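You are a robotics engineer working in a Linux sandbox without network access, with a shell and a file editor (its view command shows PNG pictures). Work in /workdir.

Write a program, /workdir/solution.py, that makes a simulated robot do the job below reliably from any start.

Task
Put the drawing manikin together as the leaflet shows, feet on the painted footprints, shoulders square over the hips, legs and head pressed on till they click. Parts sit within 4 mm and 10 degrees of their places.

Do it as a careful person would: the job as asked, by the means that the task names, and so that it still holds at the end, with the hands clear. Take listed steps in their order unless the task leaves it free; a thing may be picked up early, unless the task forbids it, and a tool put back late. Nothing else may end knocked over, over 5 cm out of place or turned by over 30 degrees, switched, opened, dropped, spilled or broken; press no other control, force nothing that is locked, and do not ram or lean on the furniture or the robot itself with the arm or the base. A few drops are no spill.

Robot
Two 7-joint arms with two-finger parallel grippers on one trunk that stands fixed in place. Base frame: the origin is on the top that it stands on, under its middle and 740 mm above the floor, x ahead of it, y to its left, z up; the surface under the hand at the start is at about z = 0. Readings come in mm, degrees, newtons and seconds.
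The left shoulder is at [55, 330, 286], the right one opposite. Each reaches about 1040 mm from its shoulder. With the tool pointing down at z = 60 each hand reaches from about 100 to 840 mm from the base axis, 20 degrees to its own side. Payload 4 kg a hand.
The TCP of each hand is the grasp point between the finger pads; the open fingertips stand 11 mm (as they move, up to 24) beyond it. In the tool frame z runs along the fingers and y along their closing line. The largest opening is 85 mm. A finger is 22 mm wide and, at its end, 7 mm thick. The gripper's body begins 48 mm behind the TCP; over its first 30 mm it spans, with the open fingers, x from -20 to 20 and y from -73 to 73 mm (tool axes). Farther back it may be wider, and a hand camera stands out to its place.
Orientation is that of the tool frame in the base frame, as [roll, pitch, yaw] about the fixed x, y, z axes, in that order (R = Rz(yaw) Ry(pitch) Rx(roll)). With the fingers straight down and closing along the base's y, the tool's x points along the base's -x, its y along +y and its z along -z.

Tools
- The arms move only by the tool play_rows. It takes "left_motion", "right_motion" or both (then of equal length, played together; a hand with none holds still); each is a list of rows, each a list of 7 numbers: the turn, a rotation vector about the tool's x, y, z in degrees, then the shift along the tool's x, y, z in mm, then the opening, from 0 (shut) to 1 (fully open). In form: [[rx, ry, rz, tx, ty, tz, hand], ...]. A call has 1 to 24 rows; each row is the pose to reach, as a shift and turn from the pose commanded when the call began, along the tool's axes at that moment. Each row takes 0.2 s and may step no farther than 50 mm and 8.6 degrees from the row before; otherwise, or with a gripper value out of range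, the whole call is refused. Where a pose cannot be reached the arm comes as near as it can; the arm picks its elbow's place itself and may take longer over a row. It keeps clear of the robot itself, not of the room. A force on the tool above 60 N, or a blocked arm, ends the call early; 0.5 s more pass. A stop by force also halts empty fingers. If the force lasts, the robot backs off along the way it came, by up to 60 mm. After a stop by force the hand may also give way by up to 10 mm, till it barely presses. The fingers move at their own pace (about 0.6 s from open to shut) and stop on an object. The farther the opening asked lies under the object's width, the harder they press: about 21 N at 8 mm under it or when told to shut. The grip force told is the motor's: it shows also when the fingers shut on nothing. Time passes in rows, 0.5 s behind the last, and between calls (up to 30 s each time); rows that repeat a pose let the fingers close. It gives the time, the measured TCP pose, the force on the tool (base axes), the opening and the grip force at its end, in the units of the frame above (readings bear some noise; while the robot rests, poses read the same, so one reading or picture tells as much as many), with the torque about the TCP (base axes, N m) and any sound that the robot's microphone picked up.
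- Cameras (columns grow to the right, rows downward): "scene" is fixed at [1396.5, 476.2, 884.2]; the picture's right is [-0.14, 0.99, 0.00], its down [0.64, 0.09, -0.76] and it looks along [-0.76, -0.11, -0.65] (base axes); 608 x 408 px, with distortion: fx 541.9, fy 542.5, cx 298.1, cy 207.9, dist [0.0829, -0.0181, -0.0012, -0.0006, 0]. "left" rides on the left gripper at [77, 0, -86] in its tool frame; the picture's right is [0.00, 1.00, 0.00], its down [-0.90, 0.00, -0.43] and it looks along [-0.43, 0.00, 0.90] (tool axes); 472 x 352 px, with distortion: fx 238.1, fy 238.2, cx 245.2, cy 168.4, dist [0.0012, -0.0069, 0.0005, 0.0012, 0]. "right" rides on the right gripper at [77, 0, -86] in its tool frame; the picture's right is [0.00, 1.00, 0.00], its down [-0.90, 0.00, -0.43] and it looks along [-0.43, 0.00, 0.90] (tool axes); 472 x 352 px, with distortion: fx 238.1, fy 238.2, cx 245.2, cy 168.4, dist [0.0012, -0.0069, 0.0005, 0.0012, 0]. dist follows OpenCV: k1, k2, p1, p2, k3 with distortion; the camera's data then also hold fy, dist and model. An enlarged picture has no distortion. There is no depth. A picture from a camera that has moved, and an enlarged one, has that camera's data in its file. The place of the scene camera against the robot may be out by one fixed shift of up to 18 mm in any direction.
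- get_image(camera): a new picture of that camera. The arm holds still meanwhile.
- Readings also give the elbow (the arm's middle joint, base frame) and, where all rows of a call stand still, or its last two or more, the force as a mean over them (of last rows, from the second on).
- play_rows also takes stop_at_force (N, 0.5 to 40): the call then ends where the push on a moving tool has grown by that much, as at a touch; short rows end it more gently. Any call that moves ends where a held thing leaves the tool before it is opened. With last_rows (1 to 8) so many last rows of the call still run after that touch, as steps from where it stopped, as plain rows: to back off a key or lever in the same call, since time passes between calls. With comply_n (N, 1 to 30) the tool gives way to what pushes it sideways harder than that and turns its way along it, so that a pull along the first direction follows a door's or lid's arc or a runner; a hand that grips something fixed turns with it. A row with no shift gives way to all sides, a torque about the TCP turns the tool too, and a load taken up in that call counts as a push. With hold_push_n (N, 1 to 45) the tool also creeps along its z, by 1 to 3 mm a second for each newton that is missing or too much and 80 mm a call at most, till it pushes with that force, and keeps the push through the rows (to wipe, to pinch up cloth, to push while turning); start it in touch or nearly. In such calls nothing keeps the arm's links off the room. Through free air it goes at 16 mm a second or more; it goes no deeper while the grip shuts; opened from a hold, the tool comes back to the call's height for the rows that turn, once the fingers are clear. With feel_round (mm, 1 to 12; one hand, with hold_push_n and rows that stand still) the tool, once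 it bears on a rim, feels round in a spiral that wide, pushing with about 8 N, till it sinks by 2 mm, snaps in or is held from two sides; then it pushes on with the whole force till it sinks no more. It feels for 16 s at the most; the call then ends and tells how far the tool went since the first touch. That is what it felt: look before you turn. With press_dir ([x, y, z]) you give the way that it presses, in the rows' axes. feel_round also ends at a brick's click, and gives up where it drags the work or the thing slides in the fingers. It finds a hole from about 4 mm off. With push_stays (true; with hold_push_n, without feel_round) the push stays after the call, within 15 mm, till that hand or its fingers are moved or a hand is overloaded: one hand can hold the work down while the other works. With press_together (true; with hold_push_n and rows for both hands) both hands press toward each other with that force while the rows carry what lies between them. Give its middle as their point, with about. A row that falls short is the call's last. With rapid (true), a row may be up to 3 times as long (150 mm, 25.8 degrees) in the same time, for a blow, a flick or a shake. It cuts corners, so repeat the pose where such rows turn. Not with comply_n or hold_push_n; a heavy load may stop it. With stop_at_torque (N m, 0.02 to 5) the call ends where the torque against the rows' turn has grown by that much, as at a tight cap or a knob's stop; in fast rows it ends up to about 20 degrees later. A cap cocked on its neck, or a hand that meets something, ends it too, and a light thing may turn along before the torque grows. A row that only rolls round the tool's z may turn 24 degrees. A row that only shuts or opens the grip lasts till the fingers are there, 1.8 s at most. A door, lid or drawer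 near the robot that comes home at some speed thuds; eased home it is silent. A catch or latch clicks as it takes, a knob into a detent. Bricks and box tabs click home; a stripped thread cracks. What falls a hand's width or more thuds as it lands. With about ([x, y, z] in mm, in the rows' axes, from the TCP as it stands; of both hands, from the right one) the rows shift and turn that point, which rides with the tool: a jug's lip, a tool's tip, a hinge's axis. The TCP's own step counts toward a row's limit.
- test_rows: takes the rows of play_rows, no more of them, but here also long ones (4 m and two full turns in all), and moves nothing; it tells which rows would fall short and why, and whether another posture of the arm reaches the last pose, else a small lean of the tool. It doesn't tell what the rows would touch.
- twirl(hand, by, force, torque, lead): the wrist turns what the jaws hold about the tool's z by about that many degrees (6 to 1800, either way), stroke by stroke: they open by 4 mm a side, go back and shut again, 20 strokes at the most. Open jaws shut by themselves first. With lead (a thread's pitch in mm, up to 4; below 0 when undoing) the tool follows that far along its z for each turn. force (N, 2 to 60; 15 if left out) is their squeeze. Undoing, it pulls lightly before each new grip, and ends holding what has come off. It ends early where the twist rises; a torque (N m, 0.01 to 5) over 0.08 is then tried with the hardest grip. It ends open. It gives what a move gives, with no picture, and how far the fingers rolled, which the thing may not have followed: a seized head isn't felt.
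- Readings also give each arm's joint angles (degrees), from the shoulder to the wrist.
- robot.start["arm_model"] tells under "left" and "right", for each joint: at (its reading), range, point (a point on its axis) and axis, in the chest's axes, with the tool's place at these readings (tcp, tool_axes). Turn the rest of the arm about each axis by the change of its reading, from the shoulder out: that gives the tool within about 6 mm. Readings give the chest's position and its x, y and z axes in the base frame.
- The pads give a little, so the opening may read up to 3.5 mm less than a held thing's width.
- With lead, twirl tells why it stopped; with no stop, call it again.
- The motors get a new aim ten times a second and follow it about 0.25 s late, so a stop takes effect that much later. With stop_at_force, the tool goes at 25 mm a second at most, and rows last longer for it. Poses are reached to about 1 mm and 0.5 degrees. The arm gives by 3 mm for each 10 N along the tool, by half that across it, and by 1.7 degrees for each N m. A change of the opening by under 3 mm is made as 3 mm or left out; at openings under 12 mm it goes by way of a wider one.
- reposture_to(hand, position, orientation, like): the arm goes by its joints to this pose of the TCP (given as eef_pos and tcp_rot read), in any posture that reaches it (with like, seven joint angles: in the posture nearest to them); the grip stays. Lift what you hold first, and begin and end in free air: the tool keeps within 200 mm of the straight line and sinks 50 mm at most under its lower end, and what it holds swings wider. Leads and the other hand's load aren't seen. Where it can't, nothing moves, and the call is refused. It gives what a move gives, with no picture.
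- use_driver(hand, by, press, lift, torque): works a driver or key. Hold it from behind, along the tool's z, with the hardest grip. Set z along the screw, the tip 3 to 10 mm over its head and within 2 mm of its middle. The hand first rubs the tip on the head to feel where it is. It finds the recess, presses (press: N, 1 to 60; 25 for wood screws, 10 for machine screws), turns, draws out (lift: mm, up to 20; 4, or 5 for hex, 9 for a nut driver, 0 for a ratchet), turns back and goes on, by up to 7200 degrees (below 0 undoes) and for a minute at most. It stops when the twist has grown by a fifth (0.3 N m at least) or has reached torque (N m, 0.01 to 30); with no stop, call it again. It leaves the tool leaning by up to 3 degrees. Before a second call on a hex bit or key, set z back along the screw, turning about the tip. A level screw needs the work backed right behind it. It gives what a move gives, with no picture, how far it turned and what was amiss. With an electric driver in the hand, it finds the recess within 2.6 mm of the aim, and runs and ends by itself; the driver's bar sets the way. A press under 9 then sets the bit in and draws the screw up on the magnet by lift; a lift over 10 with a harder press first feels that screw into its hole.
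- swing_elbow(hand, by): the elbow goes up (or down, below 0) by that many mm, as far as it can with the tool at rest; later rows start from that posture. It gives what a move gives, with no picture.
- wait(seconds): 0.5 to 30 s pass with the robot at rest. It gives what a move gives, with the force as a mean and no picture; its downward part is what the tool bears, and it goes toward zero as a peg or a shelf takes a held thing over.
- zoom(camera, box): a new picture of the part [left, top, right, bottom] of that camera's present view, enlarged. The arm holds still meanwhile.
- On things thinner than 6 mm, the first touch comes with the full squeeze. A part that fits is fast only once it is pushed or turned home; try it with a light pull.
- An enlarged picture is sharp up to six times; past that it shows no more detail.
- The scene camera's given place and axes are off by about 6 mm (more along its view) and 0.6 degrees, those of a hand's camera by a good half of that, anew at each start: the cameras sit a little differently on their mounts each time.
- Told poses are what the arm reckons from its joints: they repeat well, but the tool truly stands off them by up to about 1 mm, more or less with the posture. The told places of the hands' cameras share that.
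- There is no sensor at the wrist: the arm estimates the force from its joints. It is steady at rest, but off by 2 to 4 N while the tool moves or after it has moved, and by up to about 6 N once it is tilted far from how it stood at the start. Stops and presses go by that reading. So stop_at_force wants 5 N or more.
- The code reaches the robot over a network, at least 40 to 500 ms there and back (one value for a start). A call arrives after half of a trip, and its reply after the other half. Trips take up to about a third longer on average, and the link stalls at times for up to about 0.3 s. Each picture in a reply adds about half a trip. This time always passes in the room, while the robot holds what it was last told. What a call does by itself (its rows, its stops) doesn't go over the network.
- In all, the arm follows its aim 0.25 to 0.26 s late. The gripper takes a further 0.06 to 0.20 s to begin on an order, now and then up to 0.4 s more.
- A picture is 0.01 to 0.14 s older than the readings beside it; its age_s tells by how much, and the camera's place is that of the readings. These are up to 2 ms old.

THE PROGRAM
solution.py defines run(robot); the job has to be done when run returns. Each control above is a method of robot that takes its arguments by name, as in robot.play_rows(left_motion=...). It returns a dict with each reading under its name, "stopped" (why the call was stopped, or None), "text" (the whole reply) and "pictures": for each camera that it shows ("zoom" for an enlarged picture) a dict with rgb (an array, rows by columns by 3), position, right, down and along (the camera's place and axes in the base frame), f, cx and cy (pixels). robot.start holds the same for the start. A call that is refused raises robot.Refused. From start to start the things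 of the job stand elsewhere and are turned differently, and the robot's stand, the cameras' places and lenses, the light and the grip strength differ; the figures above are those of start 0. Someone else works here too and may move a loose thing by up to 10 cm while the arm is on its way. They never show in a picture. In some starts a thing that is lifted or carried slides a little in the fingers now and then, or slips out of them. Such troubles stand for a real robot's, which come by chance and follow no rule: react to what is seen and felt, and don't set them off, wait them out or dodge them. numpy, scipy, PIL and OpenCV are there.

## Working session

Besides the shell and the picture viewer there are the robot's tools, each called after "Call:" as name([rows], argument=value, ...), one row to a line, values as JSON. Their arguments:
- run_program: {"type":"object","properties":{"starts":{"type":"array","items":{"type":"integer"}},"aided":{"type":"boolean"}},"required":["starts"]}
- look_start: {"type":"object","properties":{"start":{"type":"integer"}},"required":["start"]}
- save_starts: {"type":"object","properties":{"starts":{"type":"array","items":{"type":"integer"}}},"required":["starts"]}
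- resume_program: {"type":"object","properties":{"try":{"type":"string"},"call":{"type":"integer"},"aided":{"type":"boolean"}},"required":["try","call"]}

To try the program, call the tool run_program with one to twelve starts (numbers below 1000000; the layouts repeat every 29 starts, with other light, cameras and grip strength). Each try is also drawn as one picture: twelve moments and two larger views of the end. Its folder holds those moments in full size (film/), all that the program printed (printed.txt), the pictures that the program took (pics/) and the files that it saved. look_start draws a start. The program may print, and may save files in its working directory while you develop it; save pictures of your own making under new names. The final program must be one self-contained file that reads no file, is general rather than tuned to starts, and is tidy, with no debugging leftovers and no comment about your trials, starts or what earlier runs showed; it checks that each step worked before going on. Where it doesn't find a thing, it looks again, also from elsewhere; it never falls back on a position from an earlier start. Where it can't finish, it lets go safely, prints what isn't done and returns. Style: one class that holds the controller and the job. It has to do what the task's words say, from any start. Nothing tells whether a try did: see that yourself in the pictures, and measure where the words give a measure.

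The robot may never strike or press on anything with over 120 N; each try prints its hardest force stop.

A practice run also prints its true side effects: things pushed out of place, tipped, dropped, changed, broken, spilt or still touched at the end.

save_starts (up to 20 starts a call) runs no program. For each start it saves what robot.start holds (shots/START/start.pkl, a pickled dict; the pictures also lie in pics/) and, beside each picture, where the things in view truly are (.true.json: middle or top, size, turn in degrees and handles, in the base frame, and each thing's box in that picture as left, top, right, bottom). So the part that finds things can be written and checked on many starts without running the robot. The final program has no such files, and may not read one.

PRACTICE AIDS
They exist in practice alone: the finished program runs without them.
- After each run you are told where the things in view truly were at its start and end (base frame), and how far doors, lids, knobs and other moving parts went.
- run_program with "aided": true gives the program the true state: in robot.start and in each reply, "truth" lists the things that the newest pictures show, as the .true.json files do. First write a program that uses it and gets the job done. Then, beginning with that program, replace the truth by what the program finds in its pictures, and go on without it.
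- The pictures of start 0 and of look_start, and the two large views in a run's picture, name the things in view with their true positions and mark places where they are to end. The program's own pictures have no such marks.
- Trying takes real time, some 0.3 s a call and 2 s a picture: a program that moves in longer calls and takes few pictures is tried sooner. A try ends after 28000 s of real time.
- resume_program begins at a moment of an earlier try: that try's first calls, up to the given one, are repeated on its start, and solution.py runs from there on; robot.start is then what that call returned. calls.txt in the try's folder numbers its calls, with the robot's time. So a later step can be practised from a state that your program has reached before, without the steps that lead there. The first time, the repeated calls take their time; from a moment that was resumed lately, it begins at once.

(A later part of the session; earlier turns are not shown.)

```bash
cd /workdir; cat src/50_job.py
```

```text
    # ------------------------------------------------------------ where a part may go

    def support(self, kind):
        """The parts of the figure that show where the seats of a kind are."""
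        return [t for t in self.figure if t.kind in PARTS[kind].rests_on]

    def seat_pose(self, kind, seat):
        carrier = self.support(kind)[0]
        return carrier.place @ inverse(carrier.seat) @ seat

    def free_seats(self, kind):
        return [seat for seat in PARTS[kind].seats if not any(t.seat is seat for t in self.figure)]

    def seat_goals(self, kind):
        """The poses in which the next part of a kind may be left on the figure."""
        goals = []
        for seat in self.free_seats(kind):
            place = self.seat_pose(kind, seat)
            aside = 12 * unit((place @ inverse(seat))[:2, :2] @ seat[:2, 3])
            goals += [SimpleNamespace(place=place @ shift(z=drop) @ same, seat=seat, entry=PARTS[kind].entry - drop,
                                      aside=aside, drawback=8 * drop)
                      for drop in PARTS[kind].drops for same in symmetries(kind)]
        return goals

    def resting_spots(self, thing):
        """Some spots of the board, well within reach of the hand that is to take a part next, with their room and merit."""
        hand, best_distance = (self.far, 600) if thing.kind == "arm" else (self.near, 460)
        grid = apply(self.board, [(x, y, 10) for x in range(-300, 301, 20) for y in range(-100, 101, 20)])
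        blocks = [b for t in self.loose + self.figure if t is not thing for b in body_blocks(SHAPES[t.kind], t.place)]
        room = gaps(grid[:, None] + 10 * UP, np.zeros(1), blocks + self.robot_blocks(self.hand), 110).min(1)
        off = np.abs(np.linalg.norm((grid - self.arms[hand].shoulder)[:, :2], axis=1) - best_distance)
        merit = room - 0.15 * off - 4 * np.maximum(off - 100, 0)
        for _ in range(4):
            i = merit.argmax()
            yield grid[i], room[i], merit[i]
            merit[np.linalg.norm(grid - grid[i], axis=1) < 110] = -1e4

    def resting_goals(self, thing):
        """Poses in which a part may be set down on the board, to be taken anew.

        It should stand; if it has to lie, then with its top to the front, and not each time in the same way."""
        body, goals = SHAPES[thing.kind], []
        for spot, room, merit in self.resting_spots(thing):
            for rest in [pose(axes=thing.rest[:3, :3])] + [np.eye(4)] * (thing.kind != "arm"):
                points, centre = apply(rest, body.points), apply(rest, body.centre)
                if np.linalg.norm((points - centre)[:, :2], axis=1).max() + 8 < room:
                    for yaw in range(0, 360, 30):
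                        place = pose(spot) @ turn("z", yaw) @ shift(*-centre[:2], -points[:, 2].min()) @ rest
                        lying = 170 + 35 * place[:3, 2] @ self.board[:3, 1] + self.random.uniform(0, 40)
                        goals.append(SimpleNamespace(place=place, seat=None, entry=2, aside=(0, 0),
                                                     drawback=(110 - merit) / 2 + lying * (not is_upright(thing.kind, place))))
        return goals

    def offering_goals(self):
        """Poses between the two hands in which an arm may be held upright for the near one to take it."""
        side = np.sign(self.arms[self.near].shoulder[1])
        return [SimpleNamespace(place=shift(x, side * y, 260) @ turn("z", yaw), entry=0, aside=(0, 0), drawback=0)
                for x, y in ((420, 100), (520, 100), (440, 0)) for yaw in range(0, 360, 30)]

    def is_offering(self, thing):
        """Whether a part is one that the working hand has to pass on to the other."""
        return thing.kind == "arm" and self.hand == self.far

    # ------------------------------------------------------------ choosing a grip

    @staticmethod
    def pick_stops(thing, grip):
        """The tool's poses before, at and after taking a part."""
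        tool = thing.place @ grip.tool
        return [tool @ shift(z=-grip.run_up), tool, shift(z=35) @ tool]

    @staticmethod
    def put_stops(goal, hold):
        """The tool's poses before, just above, at and after setting a part down."""
        tool = goal.place @ inverse(hold)
        above = shift(z=goal.entry + 4) @ tool
        return [shift(*goal.aside, 22) @ above, above, tool, tool @ shift(z=-55)]

    def usable_grips(self, thing, grips, blocks):
        """Those grips of a part for which the hand has room; where that is scarce, with less play and a shorter run-up."""
        own, usable = body_blocks(SHAPES[thing.kind], thing.place), []
        if self.is_offering(thing):
            grips = [grip for grip in grips if grip.site[2, 3] < -50 and grip.tool[2, 0] < -0.9]
        picks = np.array([thing.place @ grip.tool for grip in grips]).reshape(-1, 4, 4)
        left, widths = within_reach(self.arms[self.hand], picks), np.array([grip.width for grip in grips])
        for play, margin, run_up, drawback in ((PICK_PLAY, 1.2, 70, 0), (PICK_PLAY / 2, 0.4, 70, 90), (PICK_PLAY / 2, 0.4, 35, 180)):
            for width in set(widths[left]):
                some = np.flatnonzero(left & (widths == width))
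                some = some[(hand_gap(picks[some], jaws(width, play), blocks) > margin)
                            & (hand_gap(picks[some], hand_spheres(width + play), own) > 1)]
                some = some[hand_gap(picks[some] @ shift(z=-run_up), jaws(width, play), blocks) > margin]
                usable += [changed(grips[i], play=play, run_up=run_up, drawback=grips[i].drawback + drawback) for i in some]
                left[some] = False
        return usable

    def misgivings(self, tools):
        """A cost for tool poses that are like those of failed attempts."""
        return sum(60 * ((np.linalg.norm(tools[..., :3, 3] - aim[:3, 3], axis=-1) < 25) & (turning(tools, aim) < 25))
                   for aim in self.failed_aims)

    def pairings(self, thing, grips, goals, blocks):
        """Grips and goals at which the hand has room, with their costs, cheapest first."""
        grips = self.usable_grips(thing, grips, blocks)
        if not grips or not goals:
            return
        tools, widths = np.array([grip.tool for grip in grips]), np.array([grip.width for grip in grips])
        picks, puts = thing.place @ tools, np.array([goal.place for goal in goals])[None] @ tools[:, None]
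        costs = np.array([grip.drawback for grip in grips]) + tilt(picks) + turning(self.tool(self.hand), picks) / 10
        costs = costs[:, None] + 1.3 * tilt(puts) + turning(picks[:, None], puts) / 10 + [goal.drawback for goal in goals]
        costs += self.misgivings(picks[:, None]) + self.misgivings(puts)
        order = np.argsort(costs, None)
        order = order[((tilt(puts) < 93) & within_reach(self.arms[self.hand], puts)).ravel()[order]]
        for first in range(0, min(len(order), 60000), 1500):
            i, j = np.unravel_index(order[first:first + 1500], costs.shape)
            free = np.zeros(len(i), bool)
            for width in set(widths[i]):
                some = widths[i] == width
                free[some] = hand_gap(puts[i[some], j[some]], jaws(width, PUT_PLAY), blocks) > 0.8
            yield from ((costs[a, b], grips[a], goals[b]) for a, b in zip(i[free], j[free]))

    def entries(self, stops, blocks, spheres):
        """The postures at the first of some poses from which rows lead through the rest.

        Those are left out whose upper arm stands as in a posture to which no way was found."""
        hand = self.hand
        joints = postures(self.arms[hand], stops[0]) if hand_gap(np.array(stops), spheres, blocks).min() > 0.3 else []
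        if len(joints) and self.cut_off:
            joints = joints[cdist(joints[:, :3:2], self.cut_off, "chebyshev").min(1) > 20]
        return joints[self.path_test(hand, stops, blocks, spheres)(joints)] if len(joints) else []

    def choose_grip(self, thing, grips, goals):
        """The one of some grips that serves best to take a part to one of some goals, or None."""
        blocks, now, known = self.obstacles(self.hand, but=thing), self.joints(self.hand)[None] * JOINT_COSTS, {}

        def weighted_entries(stops, spheres):
            key = np.round(stops[1], 1).tobytes()
            if key not in known:
                known[key] = np.reshape(self.entries(stops, blocks, spheres), (-1, 7)) * JOINT_COSTS
            return known[key]

        best, tried = None, 0
        for cost, grip, goal in self.pairings(thing, grips, goals, blocks):
            if len(known) > 900 or (best is not None and (cost >= best.cost or tried > 60)):
                break
            first = weighted_entries(self.pick_stops(thing, grip), jaws(grip.width, grip.play))
            then = len(first) and weighted_entries(self.put_stops(goal, inverse(grip.tool)), jaws(grip.width, PUT_PLAY))
            if len(first) and len(then):
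                cost += (cdist(first, now, "chebyshev") + cdist(first, then, "chebyshev")).min()
                cost += 40 / min(len(first), len(then))
                tried += 1
                if best is None or cost < best.cost:
                    best = changed(grip, cost=cost)
        return best

    def choose_goal(self, goals):
        """The goal to which the held part can best be taken, or None."""
        hand, best, least = self.hand, None, np.inf
        blocks, spheres = self.obstacles(hand), jaws(self.width(hand), PUT_PLAY)
        for goal in goals:
            stops = self.put_stops(goal, self.held.hold)
            cost = 1.3 * tilt(stops[0]) + goal.drawback + self.misgivings(stops[2])
            joints = self.entries(stops, blocks, spheres) if cost < least and tilt(stops[0]) < 105 else []
            if len(joints):
                cost += np.abs((joints - self.joints(hand)) * JOINT_COSTS).max(1).min() + 40 / len(joints)
                if cost < least:
                    best, least = goal, cost
        if best is None:
            self.cut_off = []
        return best

    def choose_part(self, things):
        """One of some like parts with a grip for it: for its seat if there is one, else for setting it down anew.

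        A part that has lodged on the figure goes first, then one that lies, while there is more room for a slanted hand.
        The far hand seats none."""
        for thing in things:
            thing.rest = thing.place
        things = sorted(things, key=lambda thing: (thing.place[2, 3] < 200, is_upright(thing.kind, thing.place)))
        for to_seat, ways in ((True, grips_of), (False, grips_of), (False, pinches_of))[self.hand == self.far:]:
            for thing in things:
                if self.is_offering(thing):
                    goals = self.offering_goals()
                else:
                    goals = self.seat_goals(thing.kind) if to_seat else self.resting_goals(thing)
                grip = self.choose_grip(thing, ways(thing), goals)
                if grip is not None:
                    return thing, grip
        self.cut_off = []
        raise RuntimeError(f"the hand has no room to take the {things[0].kind}")

    # ------------------------------------------------------------ taking a part

    def set_roll(self, views, thing):
        """Turns a limb about its length to where the views show its foot or hook, if that is elsewhere."""
        views, axis = self.amid(views, [thing]), shift(x=PARTS[thing.kind].sites[0][0])
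        rolls = np.arange(-180, 180, 4)
        places = [thing.place @ axis @ turn("z", roll) @ inverse(axis) for roll in rolls]
        best = np.argmax([evidence(views, SHAPES[thing.kind], place) for place in places] + 15 * (np.abs(rolls) < 15))
        if abs(rolls[best]) > 15:
            thing.place = places[best]

    def confirm(self, views, thing):
        """Sets a resting thing's place right from views of it."""
        pivot = pose(apply(thing.place, SHAPES[thing.kind].centre))
        upright = abs(thing.place[2, 2]) > 0.99 and thing.kind != "arm"
        doubt = (2.3, 2.3, 0.8, 0.2, 0.2, 5) if upright else (3, 3, 1.2, 3, 3, 4)
        moved, share = self.measure(views, [thing], pivot, doubt, 5)
        if share < (0.3 if is_hanging(thing) else 0.42):
            self.forget(thing)
            self.last_seen = [thing.place[:3, 3]]
            raise RuntimeError(f"the {thing.kind} is not where it was")
        thing.place = moved @ thing.place
        if thing.kind in LIMBS and not is_hanging(thing):
            self.set_roll(views, thing)

    def way_in(self, thing, grip):
        """The stops for taking a part, and the test that a posture at the first one has to pass."""
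        stops = self.pick_stops(thing, grip)
        self.aim = stops[1]
        return stops, self.path_test(self.hand, stops, self.obstacles(self.hand, but=thing), jaws(grip.width, grip.play))

    def line_up(self, thing, grip, views):
        """Brings the open fingers before a part, and adds a look from there to some views.

        Tells whether the part is turned as it seemed."""
        stops, passable = self.way_in(thing, grip)
        if not self.visit(self.hand, stops[:1], lambda _: passable, grip.width + grip.play):
            raise RuntimeError(f"the hand can't get at the {thing.kind}")
        views.append(self.look_at(self.hand, [thing], 10))
        self.confirm(views, thing)
        return turning(thing.place @ grip.tool, stops[1]) < 15

    def close_on(self, thing, grip):
        """Brings the fingers round a part and shuts them.

        Tells to which side, along their closing line, the part has drawn the tool."""
        hand, opening, stops = self.hand, grip.width + grip.play, self.pick_stops(thing, grip)
        path = between(self.tool(hand), stops[0] @ shift(z=0.2 * grip.run_up), step=5)
        self.play(hand, path + between(path[-1], stops[1], step=5), stop_at_force=9)
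        arrived = self.tool(hand)
        if apart(arrived, stops[1])[0] > 3:
            self.line(hand, stops[0], step=20)
            raise RuntimeError(f"the hand met something on its way to the {thing.kind}")
        self.set_grip(hand, 0)
        if not -5 < self.width(hand) - grip.width < 2.5:
            self.set_grip(hand, opening)
            self.line(hand, stops[0], step=20)
            raise RuntimeError(f"the fingers missed the {thing.kind}")
        return np.copysign(1, (inverse(arrived) @ self.tool(hand))[1, 3])

    def lift_off(self, thing, grip, side):
        """Lifts a gripped part gently. Tells where the tool was before.

        A hook binds in its slot if it is gripped off centre; then the fingers take it anew, a little to one side."""
        hand, first = self.hand, self.tool(self.hand)
        for aside in (0, 2, -2, 3.5, -3.5):
            if aside:
                self.play(hand, [first @ shift(y=side * aside)] * 3, stop_at_force=9)
                self.set_grip(hand, 0)
            gripped = self.tool(hand)
            self.play(hand, [shift(z=z) @ gripped for z in (*range(1, 12), *range(12, 37, 3))], stop_at_force=7)
            if self.tool(hand)[2, 3] > gripped[2, 3] + 11 or self.width(hand) < 5:
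                return gripped
            self.set_grip(hand, grip.width + grip.play)
        self.line(hand, first @ shift(z=-grip.run_up), step=20)
        raise RuntimeError(f"the {thing.kind} doesn't come free")

    def take(self, things):
        """Takes one of some like parts, from where it rests or from the far hand, and lifts it."""
        hand = self.hand
        thing, grip = self.choose_part(things)
        stops, passable = self.way_in(thing, grip)
        self.stand_off(hand, stops[0], joined([thing]).points, passable, grip.width + grip.play)
        self.scan(hand, thing)
        if not any(t is thing for t in self.loose):
            self.last_seen = [thing.place[:3, 3]]
            raise RuntimeError(f"the {thing.kind} is not where it was")
        views = [self.look_at(hand, [thing], 10)]
        self.confirm(views, thing)
        for _ in range(3):
            thing, grip = self.choose_part([thing])
            if self.line_up(thing, grip, views):
                break
        else:
            raise RuntimeError(f"can't tell how the {thing.kind} is turned")
        side = self.close_on(thing, grip)
        if hand == self.near and self.is_gripping(self.far):
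            self.hand = self.far
            self.let_go()
            self.work_with(hand)
        hold = inverse(self.lift_off(thing, grip, side)) @ thing.place
        thing.hand, thing.site, thing.hold = hand, grip.site, shift(y=-(hold @ grip.site)[1, 3]) @ hold
        thing.place, thing.attempts = self.tool(hand) @ thing.hold, 0
        self.forget(thing)
        self.held = thing
        self.check_grip()
        if not grip.firm:
            self.set_down()

    def measure_hold(self, view):
        """Sets right how the held part sits in the fingers. Any part may slide there, and a limb may swing far."""
        thing, tool = self.held, self.tool(self.hand)
        views, body = self.amid([view], [thing]), joined([thing])
        pivot, swing = pose((thing.place @ thing.site)[:3, 3], tool[:3, :3]), 4 if PARTS[thing.kind].spins <= 2 else 0.7
        little, much = (3, 0.4, 1, 1, swing, 3), (5, 0.4, 4, 2, 3 * swing, 8)
        swung = [pivot @ turn("y", angle) @ inverse(pivot) for angle in range(-39, 40, 6) if thing.kind in LIMBS]
        best, most = None, 0.3
        for doubt, reach, starts in ((little, 1.5, []), (little, 3, []), (much, 3, []), (much, 4, swung)):
            if most < (0.55 if starts else 0.72):
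                moved, share = best_fit(views, body, pivot, doubt, reach, 0.8, starts)
                if share > most + 0.08:
                    best, most = moved, share
        if best is None:
            raise RuntimeError(f"can't tell how the {thing.kind} sits in the fingers")
        if thing.kind in LIMBS and most < 0.85:
            length = best @ pose(pivot[:3, 3], thing.place[:3, :3])
            rolled = [fit(views, body, pivot, much, 2.5, length @ turn("z", angle) @ inverse(length) @ best)
                      for angle in range(-24, 25, 6)]
            best = max([best] + rolled, key=lambda moved: evidence(views, body, moved) + 8 * (moved is best))
        thing.place = best @ thing.place
        thing.hold = inverse(tool) @ thing.place

    # ------------------------------------------------------------ putting a part down

    def seat_points(self, kind, seat):
        """The points of the figure that show best where a seat is."""
        points = joined(self.support(kind)).points
        return points[points[:, 2] > self.seat_pose(kind, seat)[2, 3] - 40]

    def move_figure(self, first, moved):
        """Notes a motion of a part of the figure, and of all that has been put on since."""
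        for thing in self.figure[[t is first for t in self.figure].index(True):]:
            thing.place = moved @ thing.place

    def measure_seat(self, views, kind, seat):
        """Sets the figure's place right from views of the parts that carry a seat. Tells by what motion.

        All views together give the height; the last one, from where the hand is now, has the last word."""
        support, before, seen = self.support(kind), self.seat_pose(kind, seat), False
        for some, doubt in [(views, (3, 3, 0.7, 0.3, 0.3, 3)), (views[-1:], (0.7, 0.7, 0.2, 0.1, 0.1, 1))][:len(views)]:
            moved, share = self.measure(some, support, self.seat_pose(kind, seat), doubt)
            if share > 0.45:
                self.move_figure(support[0], moved)
                seen = True
        self.surprises = 0 if seen else self.surprises + 1
        if not seen:
            raise RuntimeError(f"the seat of the {kind} is not where it was")
        return self.seat_pose(kind, seat) @ inverse(before)

    def way_down(self, goal):
        """The stops for setting the held part down, and the test that a posture at the first one has to pass."""
        hand, stops = self.hand, self.put_stops(goal, self.held.hold)
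        self.aim = stops[2]
        return stops, self.path_test(hand, stops, self.obstacles(hand), jaws(self.width(hand), PUT_PLAY))

    def bring_over(self, goal):
        """Carries the held part to just over its seat, measuring both from two sides."""
        hand, thing, views = self.hand, self.held, []
        stops, passable = self.way_down(goal)
        self.stand_off(hand, stops[0], self.seat_points(thing.kind, goal.seat), passable)
        for there in (False, True):
            stops, passable = self.way_down(goal)
            if there and not self.visit(hand, stops[:1], lambda _: passable):
                raise RuntimeError(f"the {thing.kind} can't be brought to its place")
            self.measure_hold(self.look_at(hand, [thing], 10))
            views.append(self.look(hand, self.seat_points(thing.kind, goal.seat), 10))
            goal.place = self.measure_seat(views, thing.kind, goal.seat) @ goal.place

    def press(self, force, path, **options):
        """Presses straight down while the tool follows a path."""
        self.play(self.hand, path, hold_push_n=force, press_dir=(-self.tool(self.hand)[2, :3]).tolist(), **options)

    def work_down(self, base, height):
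        """Feels round with a gripped part that has stuck, and rocks it about its base, till the tool is at a height."""
        hand, base = self.hand, apply(inverse(self.tool(self.hand)), base)
        if self.tool(hand)[2, 3] > height:
            self.press(11, [self.tool(hand)] * 2, feel_round=4)
        if self.tool(hand)[2, 3] > height:
            self.press(11, [self.tool(hand) @ pose(base) @ turn("y", angle) @ pose(-base)
                            for angle in 6 * np.sin(np.radians(np.arange(0, 361, 20)))])

    def insert(self, goal):
        """Lowers the held part onto its seat, feeling for the way in if it has to, and presses it on if it clicks."""
        hand, thing, clicks = self.hand, self.held, self.clicks
        stops, snug = self.put_stops(goal, thing.hold), PARTS[thing.kind].clicks
        self.play(hand, between(self.tool(hand), stops[1], step=5) + [stops[1]], stop_at_force=8)
        self.line(hand, shift(z=-1) @ stops[2], step=2, stop_at_force=7)
        thing.stuck = self.tool(hand)[2, 3] > stops[2][2, 3] + 3
        self.work_down(thing.place[:3, 3], stops[2][2, 3] + (goal.entry - 2.5 if snug else 3))
        if self.tool(hand)[2, 3] > stops[2][2, 3] + goal.entry - (2.5 if snug else 4.5):
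            self.line(hand, stops[0], step=10)
            raise RuntimeError(f"the {thing.kind} doesn't go onto its seat")
        for force in (22, 26, 32):
            if snug and self.clicks == clicks and self.tool(hand)[2, 3] > stops[2][2, 3] - 4:
                self.press(force, [self.tool(hand)] * 5)
        thing.clicked, thing.pressed = self.clicks > clicks, False

    def let_go(self):
        """Opens the fingers a little and draws them back."""
        hand, self.held = self.hand, None
        self.set_grip(hand, self.width(hand) + PUT_PLAY + 1)
        self.line(hand, self.tool(hand) @ shift(z=-55), step=15)

    def seat(self, goal):
        """Puts the held part on the figure."""
        thing = self.held
        self.bring_over(goal)
        self.insert(goal)
        thing.seat, thing.place = goal.seat, self.seat_pose(thing.kind, goal.seat)
        self.figure.append(thing)
        self.unchecked = thing
        self.let_go()

    def carry_to(self, goals):
        """Carries the held part to just over one of some goals. Tells which, and the tool's pose for leaving it there."""
        goal = self.choose_goal(goals)
        if goal is not None:
            stops, passable = self.way_down(goal)
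            if self.visit(self.hand, stops[:1], lambda _: passable):
                return goal, stops[2]
        raise RuntimeError(f"there is no place to take the {self.held.kind} to")

    def set_down(self):
        """Sets the held part down on a free spot of the board."""
        thing = self.held
        goal, tool = self.carry_to(self.resting_goals(thing))
        self.line(self.hand, shift(z=-3) @ tool, step=3, stop_at_force=6)
        thing.place = goal.place
        self.loose.append(thing)
        self.let_go()

    def hand_over(self):
        """Has the far hand hold an arm upright by the forearm, and the near one take it by the shoulder.

        An arm that lies on its side can't be gripped so that the fingers fit beside the chest."""
        thing, rest = self.held, self.held.rest
        self.carry_to(self.offering_goals())
        self.measure_hold(self.look_at(self.far, [thing], 10))
        self.held, self.hand, self.cut_off = None, self.near, []
        self.loose.append(thing)
        try:
            self.take([thing])
        finally:
            if self.is_gripping(self.far):
                self.work_with(self.far)
                self.forget(thing)
                self.held, thing.rest = thing, rest
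```

```bash
cd /workdir; cat src/15_shapes.py src/17_parts.py; cat dev/arm300e.py; cat dev/pics.py
```

```text
# ---------------------------------------------------------------- shapes

AROUND = np.radians(np.arange(5.625, 360, 11.25))
CIRCLE = np.column_stack([np.cos(AROUND), np.sin(AROUND)])
SQUARISH = 2.73


def oval(z, a, b=None, power=2.0, at=(0, 0)):
    """A level circle, or a squarish oval with half axes a and b."""
    flat = np.sign(CIRCLE) * np.abs(CIRCLE) ** (2 / power) * (a, b or a) * 1.003 + at
    return np.column_stack([flat, np.full(len(flat), z)])


def rectangle(z, a, b, corner=0.0, at=(0, 0)):
    """A level rectangle with half sides a and b and rounded corners."""
    flat = np.sign(CIRCLE) * (a - corner, b - corner) + CIRCLE * corner + at
    flat = flat if corner else flat[::8]
    return np.column_stack([flat, np.full(len(flat), z)])


def solid(tone, *rings):
    """A convex piece spanned by rings of points. Its tone is a key of EDGE_SIGNS."""
    points = np.vstack(rings)
    hull = ConvexHull(points)
    return SimpleNamespace(tone=tone, points=points[hull.vertices], planes=np.unique(hull.equations.round(4), axis=0),
                           volume=hull.volume)


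def turned(tone, *profile, at=(0, 0)):
    """A convex piece turned about z, from pairs of height and radius."""
    return solid(tone, *(oval(z, radius, at=at) for z, radius in profile))


def peg(base, top, at=(0, 0)):
    return turned("steel", (base, 3), (top - 1, 3), (top, 2), at=at)


def mark(tone, ring, lift=0.05):
    """A line on a level face; lift leads from it up, or down, to the open air."""
    return SimpleNamespace(tone=tone, points=ring, lift=np.array([0, 0, lift]))


def form(pieces, marks=()):
    """A body made of convex pieces, with the marks that show on its faces."""
    centre = np.average([p.points.mean(0) for p in pieces], 0, [p.volume for p in pieces])
    return SimpleNamespace(pieces=pieces, marks=list(marks), points=np.vstack([p.points for p in pieces]), centre=centre)


def joined(things):
    """One body, in the base frame, of several things as they stand."""
    pieces, marks = [], []
    for thing in things:
        back = inverse(thing.place)
        pieces += [changed(p, points=apply(thing.place, p.points), planes=p.planes @ back)
                   for p in SHAPES[thing.kind].pieces]
        marks += [changed(m, points=apply(thing.place, m.points), lift=thing.place[:3, :3] @ m.lift)
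                  for m in SHAPES[thing.kind].marks]
    return form(pieces, marks)


def body_blocks(body, place):
    """Obstacles that cover a body."""
    blocks = []
    for piece in body.pieces:
        low, high = piece.points.min(0), piece.points.max(0)
        half, middle = (high - low) / 2, (high + low) / 2
        cut = half[0] + half[1] - np.abs(piece.points - middle)[:, :2].sum(1).max()
        blocks.append(block(place @ pose(middle), half, min(cut / 0.586, *half[:2])))
    return blocks


def body_spheres(body, place):
    """Spheres (x, y, z, radius) that fill a body."""
    spheres = []
    for piece in body.pieces:
        low, high = piece.points.min(0), piece.points.max(0)
        radius = max((high - low).min() / 2, 2.0)
        spans = np.maximum(high - low - 2 * radius, 0)
        steps = [m + np.linspace(-s, s, int(np.ceil(s / radius - 0.1)) + 1) / 2 for m, s in zip((low + high) / 2, spans)]
        spheres += [(*centre, radius) for centre in apply(place, np.stack(np.meshgrid(*steps), -1).reshape(-1, 3))]
    return np.array(spheres)


def finger_pads(opening):
    """The pads and the fingers behind them, in the tool frame."""
    tip, pieces = fingertip(opening), []
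    face = np.vstack([rectangle(0, 11, 19, 5.4, (0, tip - 19))[:16], [(-11, tip - 38, 0), (11, tip - 38, 0)]])
    for side in (-1, 1):
        inner = side * (opening / 2 + 0.3)
        pieces.append(solid("black", *(face[:, [0, 2, 1]] + (0, inner + side * y, 0) for y in (0, 6.8))))
        pieces.append(solid("black", *(rectangle(tip - z, 6.4, half, at=(0, inner + side * (6.8 + half)))
                                       for z, half in ((6, 2.6), (11, 3.6), (38, 3.6)))))
    return form(pieces)


def finger_links(opening):
    """Pieces that cover the palm and the links between it and the fingers."""
    tip, pieces = fingertip(opening), [solid("black", rectangle(-50, 21, 30), rectangle(-62, 26, 36))]
    for side in (-1, 1):
        inner = side * opening / 2
        pieces.append(solid("black", rectangle(tip - 38, 13.5, 5, at=(0, inner + side * 12)),
                            rectangle(tip - 54, 19.5, 8, at=(0, inner + side * 12)),
                            rectangle(-62, 19.5, 9, at=(0, side * 18))))
        pieces.append(solid("black", rectangle(tip - 43, 13.5, 8, at=(0, inner + side * 15)),
                            rectangle(-64, 13.5, 10, at=(0, side * 63))))
    return form(pieces)


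def lofted(*profile):
    """A piece of light wood with a squarish oval section, from triples of height and half axes."""
    return solid("light", *(oval(z, a, b, SQUARISH) for z, a, b in profile))


def mirrored(height, *profile):
    return profile + tuple((height - z, radius) for z, radius in profile)


def bore(height):
    """The marks of a countersunk hole through a part."""
    return [mark("hole", oval(1.3, 3.3), -1.4), mark("hole", oval(height - 1.3, 3.3), 1.4)]


LEAFLET_LEAN = turn("x", -26)
PLINTH_ON_BOARD, RACK_ON_BOARD = shift(0, 30, 10), shift(250, 80, 10)
TABLE = rectangle(0, 885, 390, at=(0, 130))

# Each shape's origin is where it is seated; z is up and a standing figure faces -y.
SHAPES = {
    "plinth": form(
        [turned("dark", (0, 62), (16, 62), (20, 57.8)), peg(20, 32, (-14, 0)), peg(20, 32, (14, 0))],
        [mark("white", rectangle(20, 10.8, 20.25, 6, (x, -12))) for x in (-14, 14)]),
    "rack": form([solid("dark", rectangle(0, 27.1, 13, 0.9), rectangle(125, 27.1, 13, 0.9))]),
    "board": form([solid("grey", rectangle(0, 380, 150), rectangle(10, 380, 150))]),
    "leaflet": form([solid("white", *(apply(LEAFLET_LEAN, rectangle(z, 210, 2, at=(0, 2))) for z in (0, 297)))]),
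    "stud": form([turned("dark", (0, 3.2), (9, 3.2))]),
    "leg": form([
        solid("light", *(rectangle(z, 8.45 - d, 20 - d, 5.8 - d, (0, -11))
                         for z, d in ((0, 1), (1, 0), (6.8, 0), (8.3, 1.4)))),
        turned("dark", (8.3, 6.7), (12.7, 7.35), (17.9, 6)),
        turned("light", (17.9, 6.2), (40.2, 7.95), (53, 8.7), (64.1, 7.45)),
        turned("dark", (64.1, 6), (66.5, 7.8), (71.2, 7.8), (73.8, 5.8)),
        turned("light", (73.8, 7.95), (96, 10.35), (112.2, 11.35), (120.5, 10.4)),
        turned("dark", (120.5, 10.3), (125.2, 8.8), (128.3, 7.45)), peg(128.3, 139)],
        [mark("crease", oval(128.3, 7.45))]),
    "hips": form([lofted((0, 24.85, 14.8), (4, 26.95, 16), (16, 25.95, 15.2), (28.1, 21.85, 12.95), (30.1, 19.3, 11.5)),
                  peg(30.1, 62)], [mark("crease", oval(30.1, 19.3, 11.5, SQUARISH))]),
    "ball": form([turned("dark", *mirrored(20, (0, 9.5), (3.4, 12.1), (6.7, 13.4), (9.8, 13.75)))],
                 bore(20) + [mark("crease", oval(20, 9.5)), mark("crease", oval(0, 9.5), -0.05)]),
    "chest": form([lofted((0, 15.4, 10.2), (3, 19.95, 11.9), (22.3, 26, 15.65), (36.3, 28.3, 16.9), (48, 28.3, 16.7),
                          (51, 26.4, 15.7)), peg(51, 73.3)],
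                  [mark("hole", rectangle(49.55, 1.65, 4.15, at=(x, 0)), 1.55) for x in (-19.1, 19.1)]
                  + [mark("crease", oval(51, 26.4, 15.7, SQUARISH))]),
    "arm": form([
        turned("dark", (6.1, 4), (2.55, 8), (-2, 9.35), (-4.1, 9.4), (-7.4, 9), (-11.5, 7.5), at=(20.5, 0)),
        turned("light", (-11.5, 7.6), (-25.9, 8), (-48.4, 6), at=(20.5, 0)),
        turned("dark", (-48.4, 4.3), (-50.2, 6.1), (-54.8, 6.1), (-56.5, 4.3), at=(20.5, 0)),
        turned("light", (-56.5, 6.05), (-66.4, 6.6), (-89.5, 4.2), at=(20.5, 0)),
        solid("light", *(oval(z, a, b, at=(20.5, 0)) for z, a, b in
                         ((-89.5, 2.5, 3.35), (-97.6, 4, 6.7), (-106.8, 3.6, 6), (-112.7, 1.8, 3)))),
        solid("steel", *(rectangle(z, 9.5, 3.7, at=(8.25, 0)) for z in (0, 3.3))),
        solid("steel", *(rectangle(z, 1.25, 3.7) for z in (-10, 0)))]),
    "neck": form([turned("dark", *mirrored(12, (0, 6.5), (1, 7.5)))], bore(12)),
    "head": form([turned("light", (0, 6.8), (4, 9.6), (11, 12.3), (19.5, 13.5), (23.5, 13.3), (28.5, 12.1),
                         (33.7, 8.9), (36.4, 4))],
                 [mark("crease", oval(28.5, 12.1)), mark("crease", oval(33.7, 8.9)), mark("hole", oval(1.3, 3.3), -1.4)]),
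}


# ---------------------------------------------------------------- parts

def part(seats, rests_on, entry, sites, spins=1, flips=False, clicks=False, drops=(0,), outward=0):
    """How a part joins the figure.

    seats: its poses on the plinth; rests_on: the parts that show where that is; entry: how far it slides on;
    sites: where to grip it, as x, z and the widths across y and x; spins and flips: how it may be turned;
    drops: how far above its seat it may be left to slide down its peg;
    outward: how far along its x the fingers are best set off, to have room beside the figure."""
    return SimpleNamespace(seats=seats, rests_on=rests_on, entry=entry, sites=sites, spins=spins, flips=flips,
                           clicks=clicks, drops=drops, outward=outward)


PARTS = {
    "leg": part([shift(x, 0, 20) for x in (-14, 14)], ["plinth"], 12, [(0, 110, 22.7, 22.7), (0, 48, 17.5, 17.5)],
                clicks=True),
    "hips": part([shift(z=148.3)], ["leg"], 10.7, [(0, 10, 32, 53.6), (0, 19, 30.5, 52)], spins=2),
    "ball": part([shift(z=178.4)], ["hips"], 32, [(0, 10, 27.5, 27.5)], spins=12, flips=True, drops=(0, 6)),
    "chest": part([shift(z=198.4)], ["hips", "ball"], 12, [(0, 40, 33.8, 56.6)], spins=2),
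    "arm": part([turn("z", a) @ shift(19.1, 0, 249.4) for a in (0, 180)], ["chest"], 10,
                [(20.5, -4, 18.8, 18.8), (20.5, -26, 16, 16), (20.5, -62, 13, 13)], outward=4),
    "neck": part([shift(z=249.4)], ["chest"], 22.3, [(0, 6, 15, 15)], spins=12, flips=True, drops=(0, 4, 8)),
    "head": part([shift(z=261.4)], ["chest", "neck"], 10.3, [(0, 19, 27, 27)], spins=12, clicks=True),
}
LIMBS = ("leg", "arm")
ORDER = [kind for kind in PARTS for _ in PARTS[kind].seats]
RACK_SLOTS = [RACK_ON_BOARD @ turn("z", a) @ shift(19.1, 0, 125.3) @ turn("y", 3) for a in (0, 180)]
STATIONS = np.array([(0, -20, 10), (230, -20, 10), (-230, -20, 10), (120, -150, 10), (-120, -150, 10), (120, 90, 10),
                     (-120, 90, 10), (400, -120, 10), (-400, -120, 10), (380, 120, 10), (-380, 120, 10)], float)


@cache
def symmetries(kind):
    """The poses in which a part fills the same room as it does unmoved."""
    spins = [turn("z", 360 * i / PARTS[kind].spins) for i in range(PARTS[kind].spins)]
    flip = shift(z=SHAPES[kind].points[:, 2].max()) @ turn("x", 180)
    return spins + [spin @ flip for spin in spins if PARTS[kind].flips]


def tilt(poses):
    """How far tools are from pointing straight down."""
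    return np.degrees(np.arccos(np.clip(-poses[..., 2, 2], -1, 1)))


def is_upright(kind, place):
    """Whether a part stands as it does in the figure."""
    return place[2, 2] > 0.98 or (PARTS[kind].flips and place[2, 2] < -0.98)


def is_hanging(thing):
    """Whether a loose thing is an arm on the rack."""
    return thing.kind == "arm" and thing.place[2, 3] > 100


def grips_at(thing, sites, firm):
    """Grips at some sites, each with its width and drawback: tool poses in a part's frame, more or less deep and off centre."""
    return [SimpleNamespace(tool=site @ shift(off, 0, depth - fingertip(width)), width=width, site=site, firm=firm,
                            drawback=drawback + 120 / depth + 8 * abs(off - PARTS[thing.kind].outward * site[0, 0]))
            for site, width, drawback in sites if tilt(thing.place @ site) < 62 and abs(thing.place[2] @ site[:, 1]) < 0.45
            for depth in (2.5, 4.5, 6, 8, 11, 15) for off in (0, -4, 4, -7, 7)]


def grips_of(thing):
    """Ways to grip a part firmly as it rests."""
    up, sites = thing.place[2, :3], []
    spins = np.arange(0, 360, 15) + (np.degrees(np.arctan2(up[1], up[0])) if np.hypot(*up[:2]) > 0.2 else 0)
    for rank, (x, z, across_y, across_x) in enumerate(PARTS[thing.kind].sites):
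        for spin in spins if across_y == across_x else (0, 90, 180, 270):
            width = across_x if spin % 180 == 90 else across_y
            sites += [(shift(x, 0, z) @ turn("z", spin) @ turn("y", lean) @ turn("x", 180), width, 25 * rank + width - across_y)
                      for lean in range(-165, 181, 15)]
    return grips_at(thing, sites, True)


def pinches_of(thing):
    """Ways to take a small part by two outermost points that about face each other, if only to move it."""
    points, sites = apply(thing.place, SHAPES[thing.kind].points), []
    along = heading(thing.place if abs(thing.place[2, 2]) > 0.9 else thing.place @ turn("y", 90))
    for frame in [turn("z", along + yaw) for yaw in range(0, 360, 15) if thing.kind not in LIMBS]:
        across = points @ frame[:3, 1]
        low, high = (points[np.abs(across - end) < 1.5].mean(0) for end in (across.min(), across.max()))
        width, skew = round(np.ptp(across)), angle_between(high - low, frame[:3, 1])
        if width < MAX_OPENING - PICK_PLAY and skew < 24:
            middle = inverse(thing.place) @ pose((low + high) / 2) @ frame
            sites += [(middle @ turn("y", lean) @ turn("x", 180), width, 3 * skew + 4 * width) for lean in range(-60, 61, 15)]
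    return grips_at(thing, sites, False)


def room_blocks(workplace, headroom):
    """The table, and the wall with its shelf, brackets and peg rail, round the place where the board belongs.

    headroom: the radius of the room that is left free above each peg."""
    boxes = [((-2000, -2000, -500), (2000, 2000, 0)), ((-2000, 531, 0), (2000, 1500, 2000)),
             ((-2000, 290, 737), (2000, 1500, 2000)), ((-520, 516, 410), (120, 1500, 495))]
    boxes += [((x - 60, 390, 590), (x + 60, 1500, 800)) for x in (-620, 620)]
    pegs = [rod(*apply(workplace, [(x, 530, z), (x, 447, z + 14)]), radius)
            for x in (-400, -200, 0) for z, radius in ((450, 13), (500, headroom))]
    return [block(workplace @ pose(np.add(low, high) / 2), np.subtract(high, low) / 2) for low, high in boxes] + pegs
from arm300 import *
from fake import Fake
def test(ids,ch,which):
    b=Logged(Fake(10));b.hand='right';c=shift(ch[0],ch[1],208.4)@turn('z',ch[2]);pl=c@shift(z=-198.4)
    b.figure=[SimpleNamespace(kind='plinth',place=pl,seat=np.eye(4))]+[SimpleNamespace(kind=k,place=pl@s,seat=s) for k in('leg','hips','ball','chest') for s in PARTS[k].seats]
    seats=PARTS['arm'].seats
    if ids[0]>400: b.figure.append(SimpleNamespace(kind='arm',seat=seats[1-which],place=pl@seats[1-which]))
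    arm=SimpleNamespace(kind='arm',seat=seats[which],place=pl@seats[which]);b.figure.append(arm);b.loose=[]
    vs=[V(i,26 if i==365 else 85) for i in ids];b.sides=lambda t:range(len(vs));it=iter(vs);b.look_at_seated=lambda t:next(it)
    t=time.time();p=b.lodged_place(arm)
    if p is not None:
        d=inverse(arm.place)@p;Q=SHAPES['arm'].points;print(ids,which,'LODGED',d[:3,3],Rotation.from_matrix(d[:3,:3]).as_rotvec(degrees=True),'middle',apply(p,(Q.min(0)+Q.max(0))/2),round(time.time()-t,1))
        arm.place=p;v=b.amid(vs,[arm],.3);print('  share',[round(agreement([x],joined([arm]),np.eye(4)),2) for x in v])
    else: print(ids,which,'not lodged',round(time.time()-t,1))
test([365,368,370],(430,-346,138),0);test([368,370],(430,-346,138),0);test([424,426,428],(424.3,-353,135),0);test([424,426,428],(424.3,-353,135),1)
from exp import *
import json
from PIL import Image
def load(run):
    calls=[l.split() for l in open(f'/workdir/runs/{run}/calls.txt')]
    zs=[int(c[0]) for c in calls if c[3]=='zoom']
    fs=sorted(glob.glob(f'/workdir/runs/{run}/pics/*_zoom.png'))
    P={}
    for z,f in zip(zs,fs):
        p=json.load(open(f[:-3]+'json'));p['file']=f;P[z]=p
    print(len(zs),len(fs))
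    return P
def pic(p):
    p['rgb']=np.array(Image.open(p['file']).convert('RGB'));return p
def cam(p): return squared(pose(p['position'],np.column_stack([p[n] for n in('right','down','along')])))
def sheet(P,ids,cols=4,w=320,draw=None):
    from PIL import ImageDraw
    h=w*3//4;S=Image.new('RGB',(cols*w,-(-len(ids)//cols)*h))
        im=Image.open(P[i]['file']).convert('RGB')
        if draw: im=draw(i,im)
        s=min(w/im.width,h/im.height);im=im.resize((int(im.width*s),int(im.height*s)));ImageDraw.Draw(im).text((3,3),str(i),fill=(0,255,0));S.paste(im,(k%cols*w,k//cols*h))
    S.save('/tmp/a.png')
```

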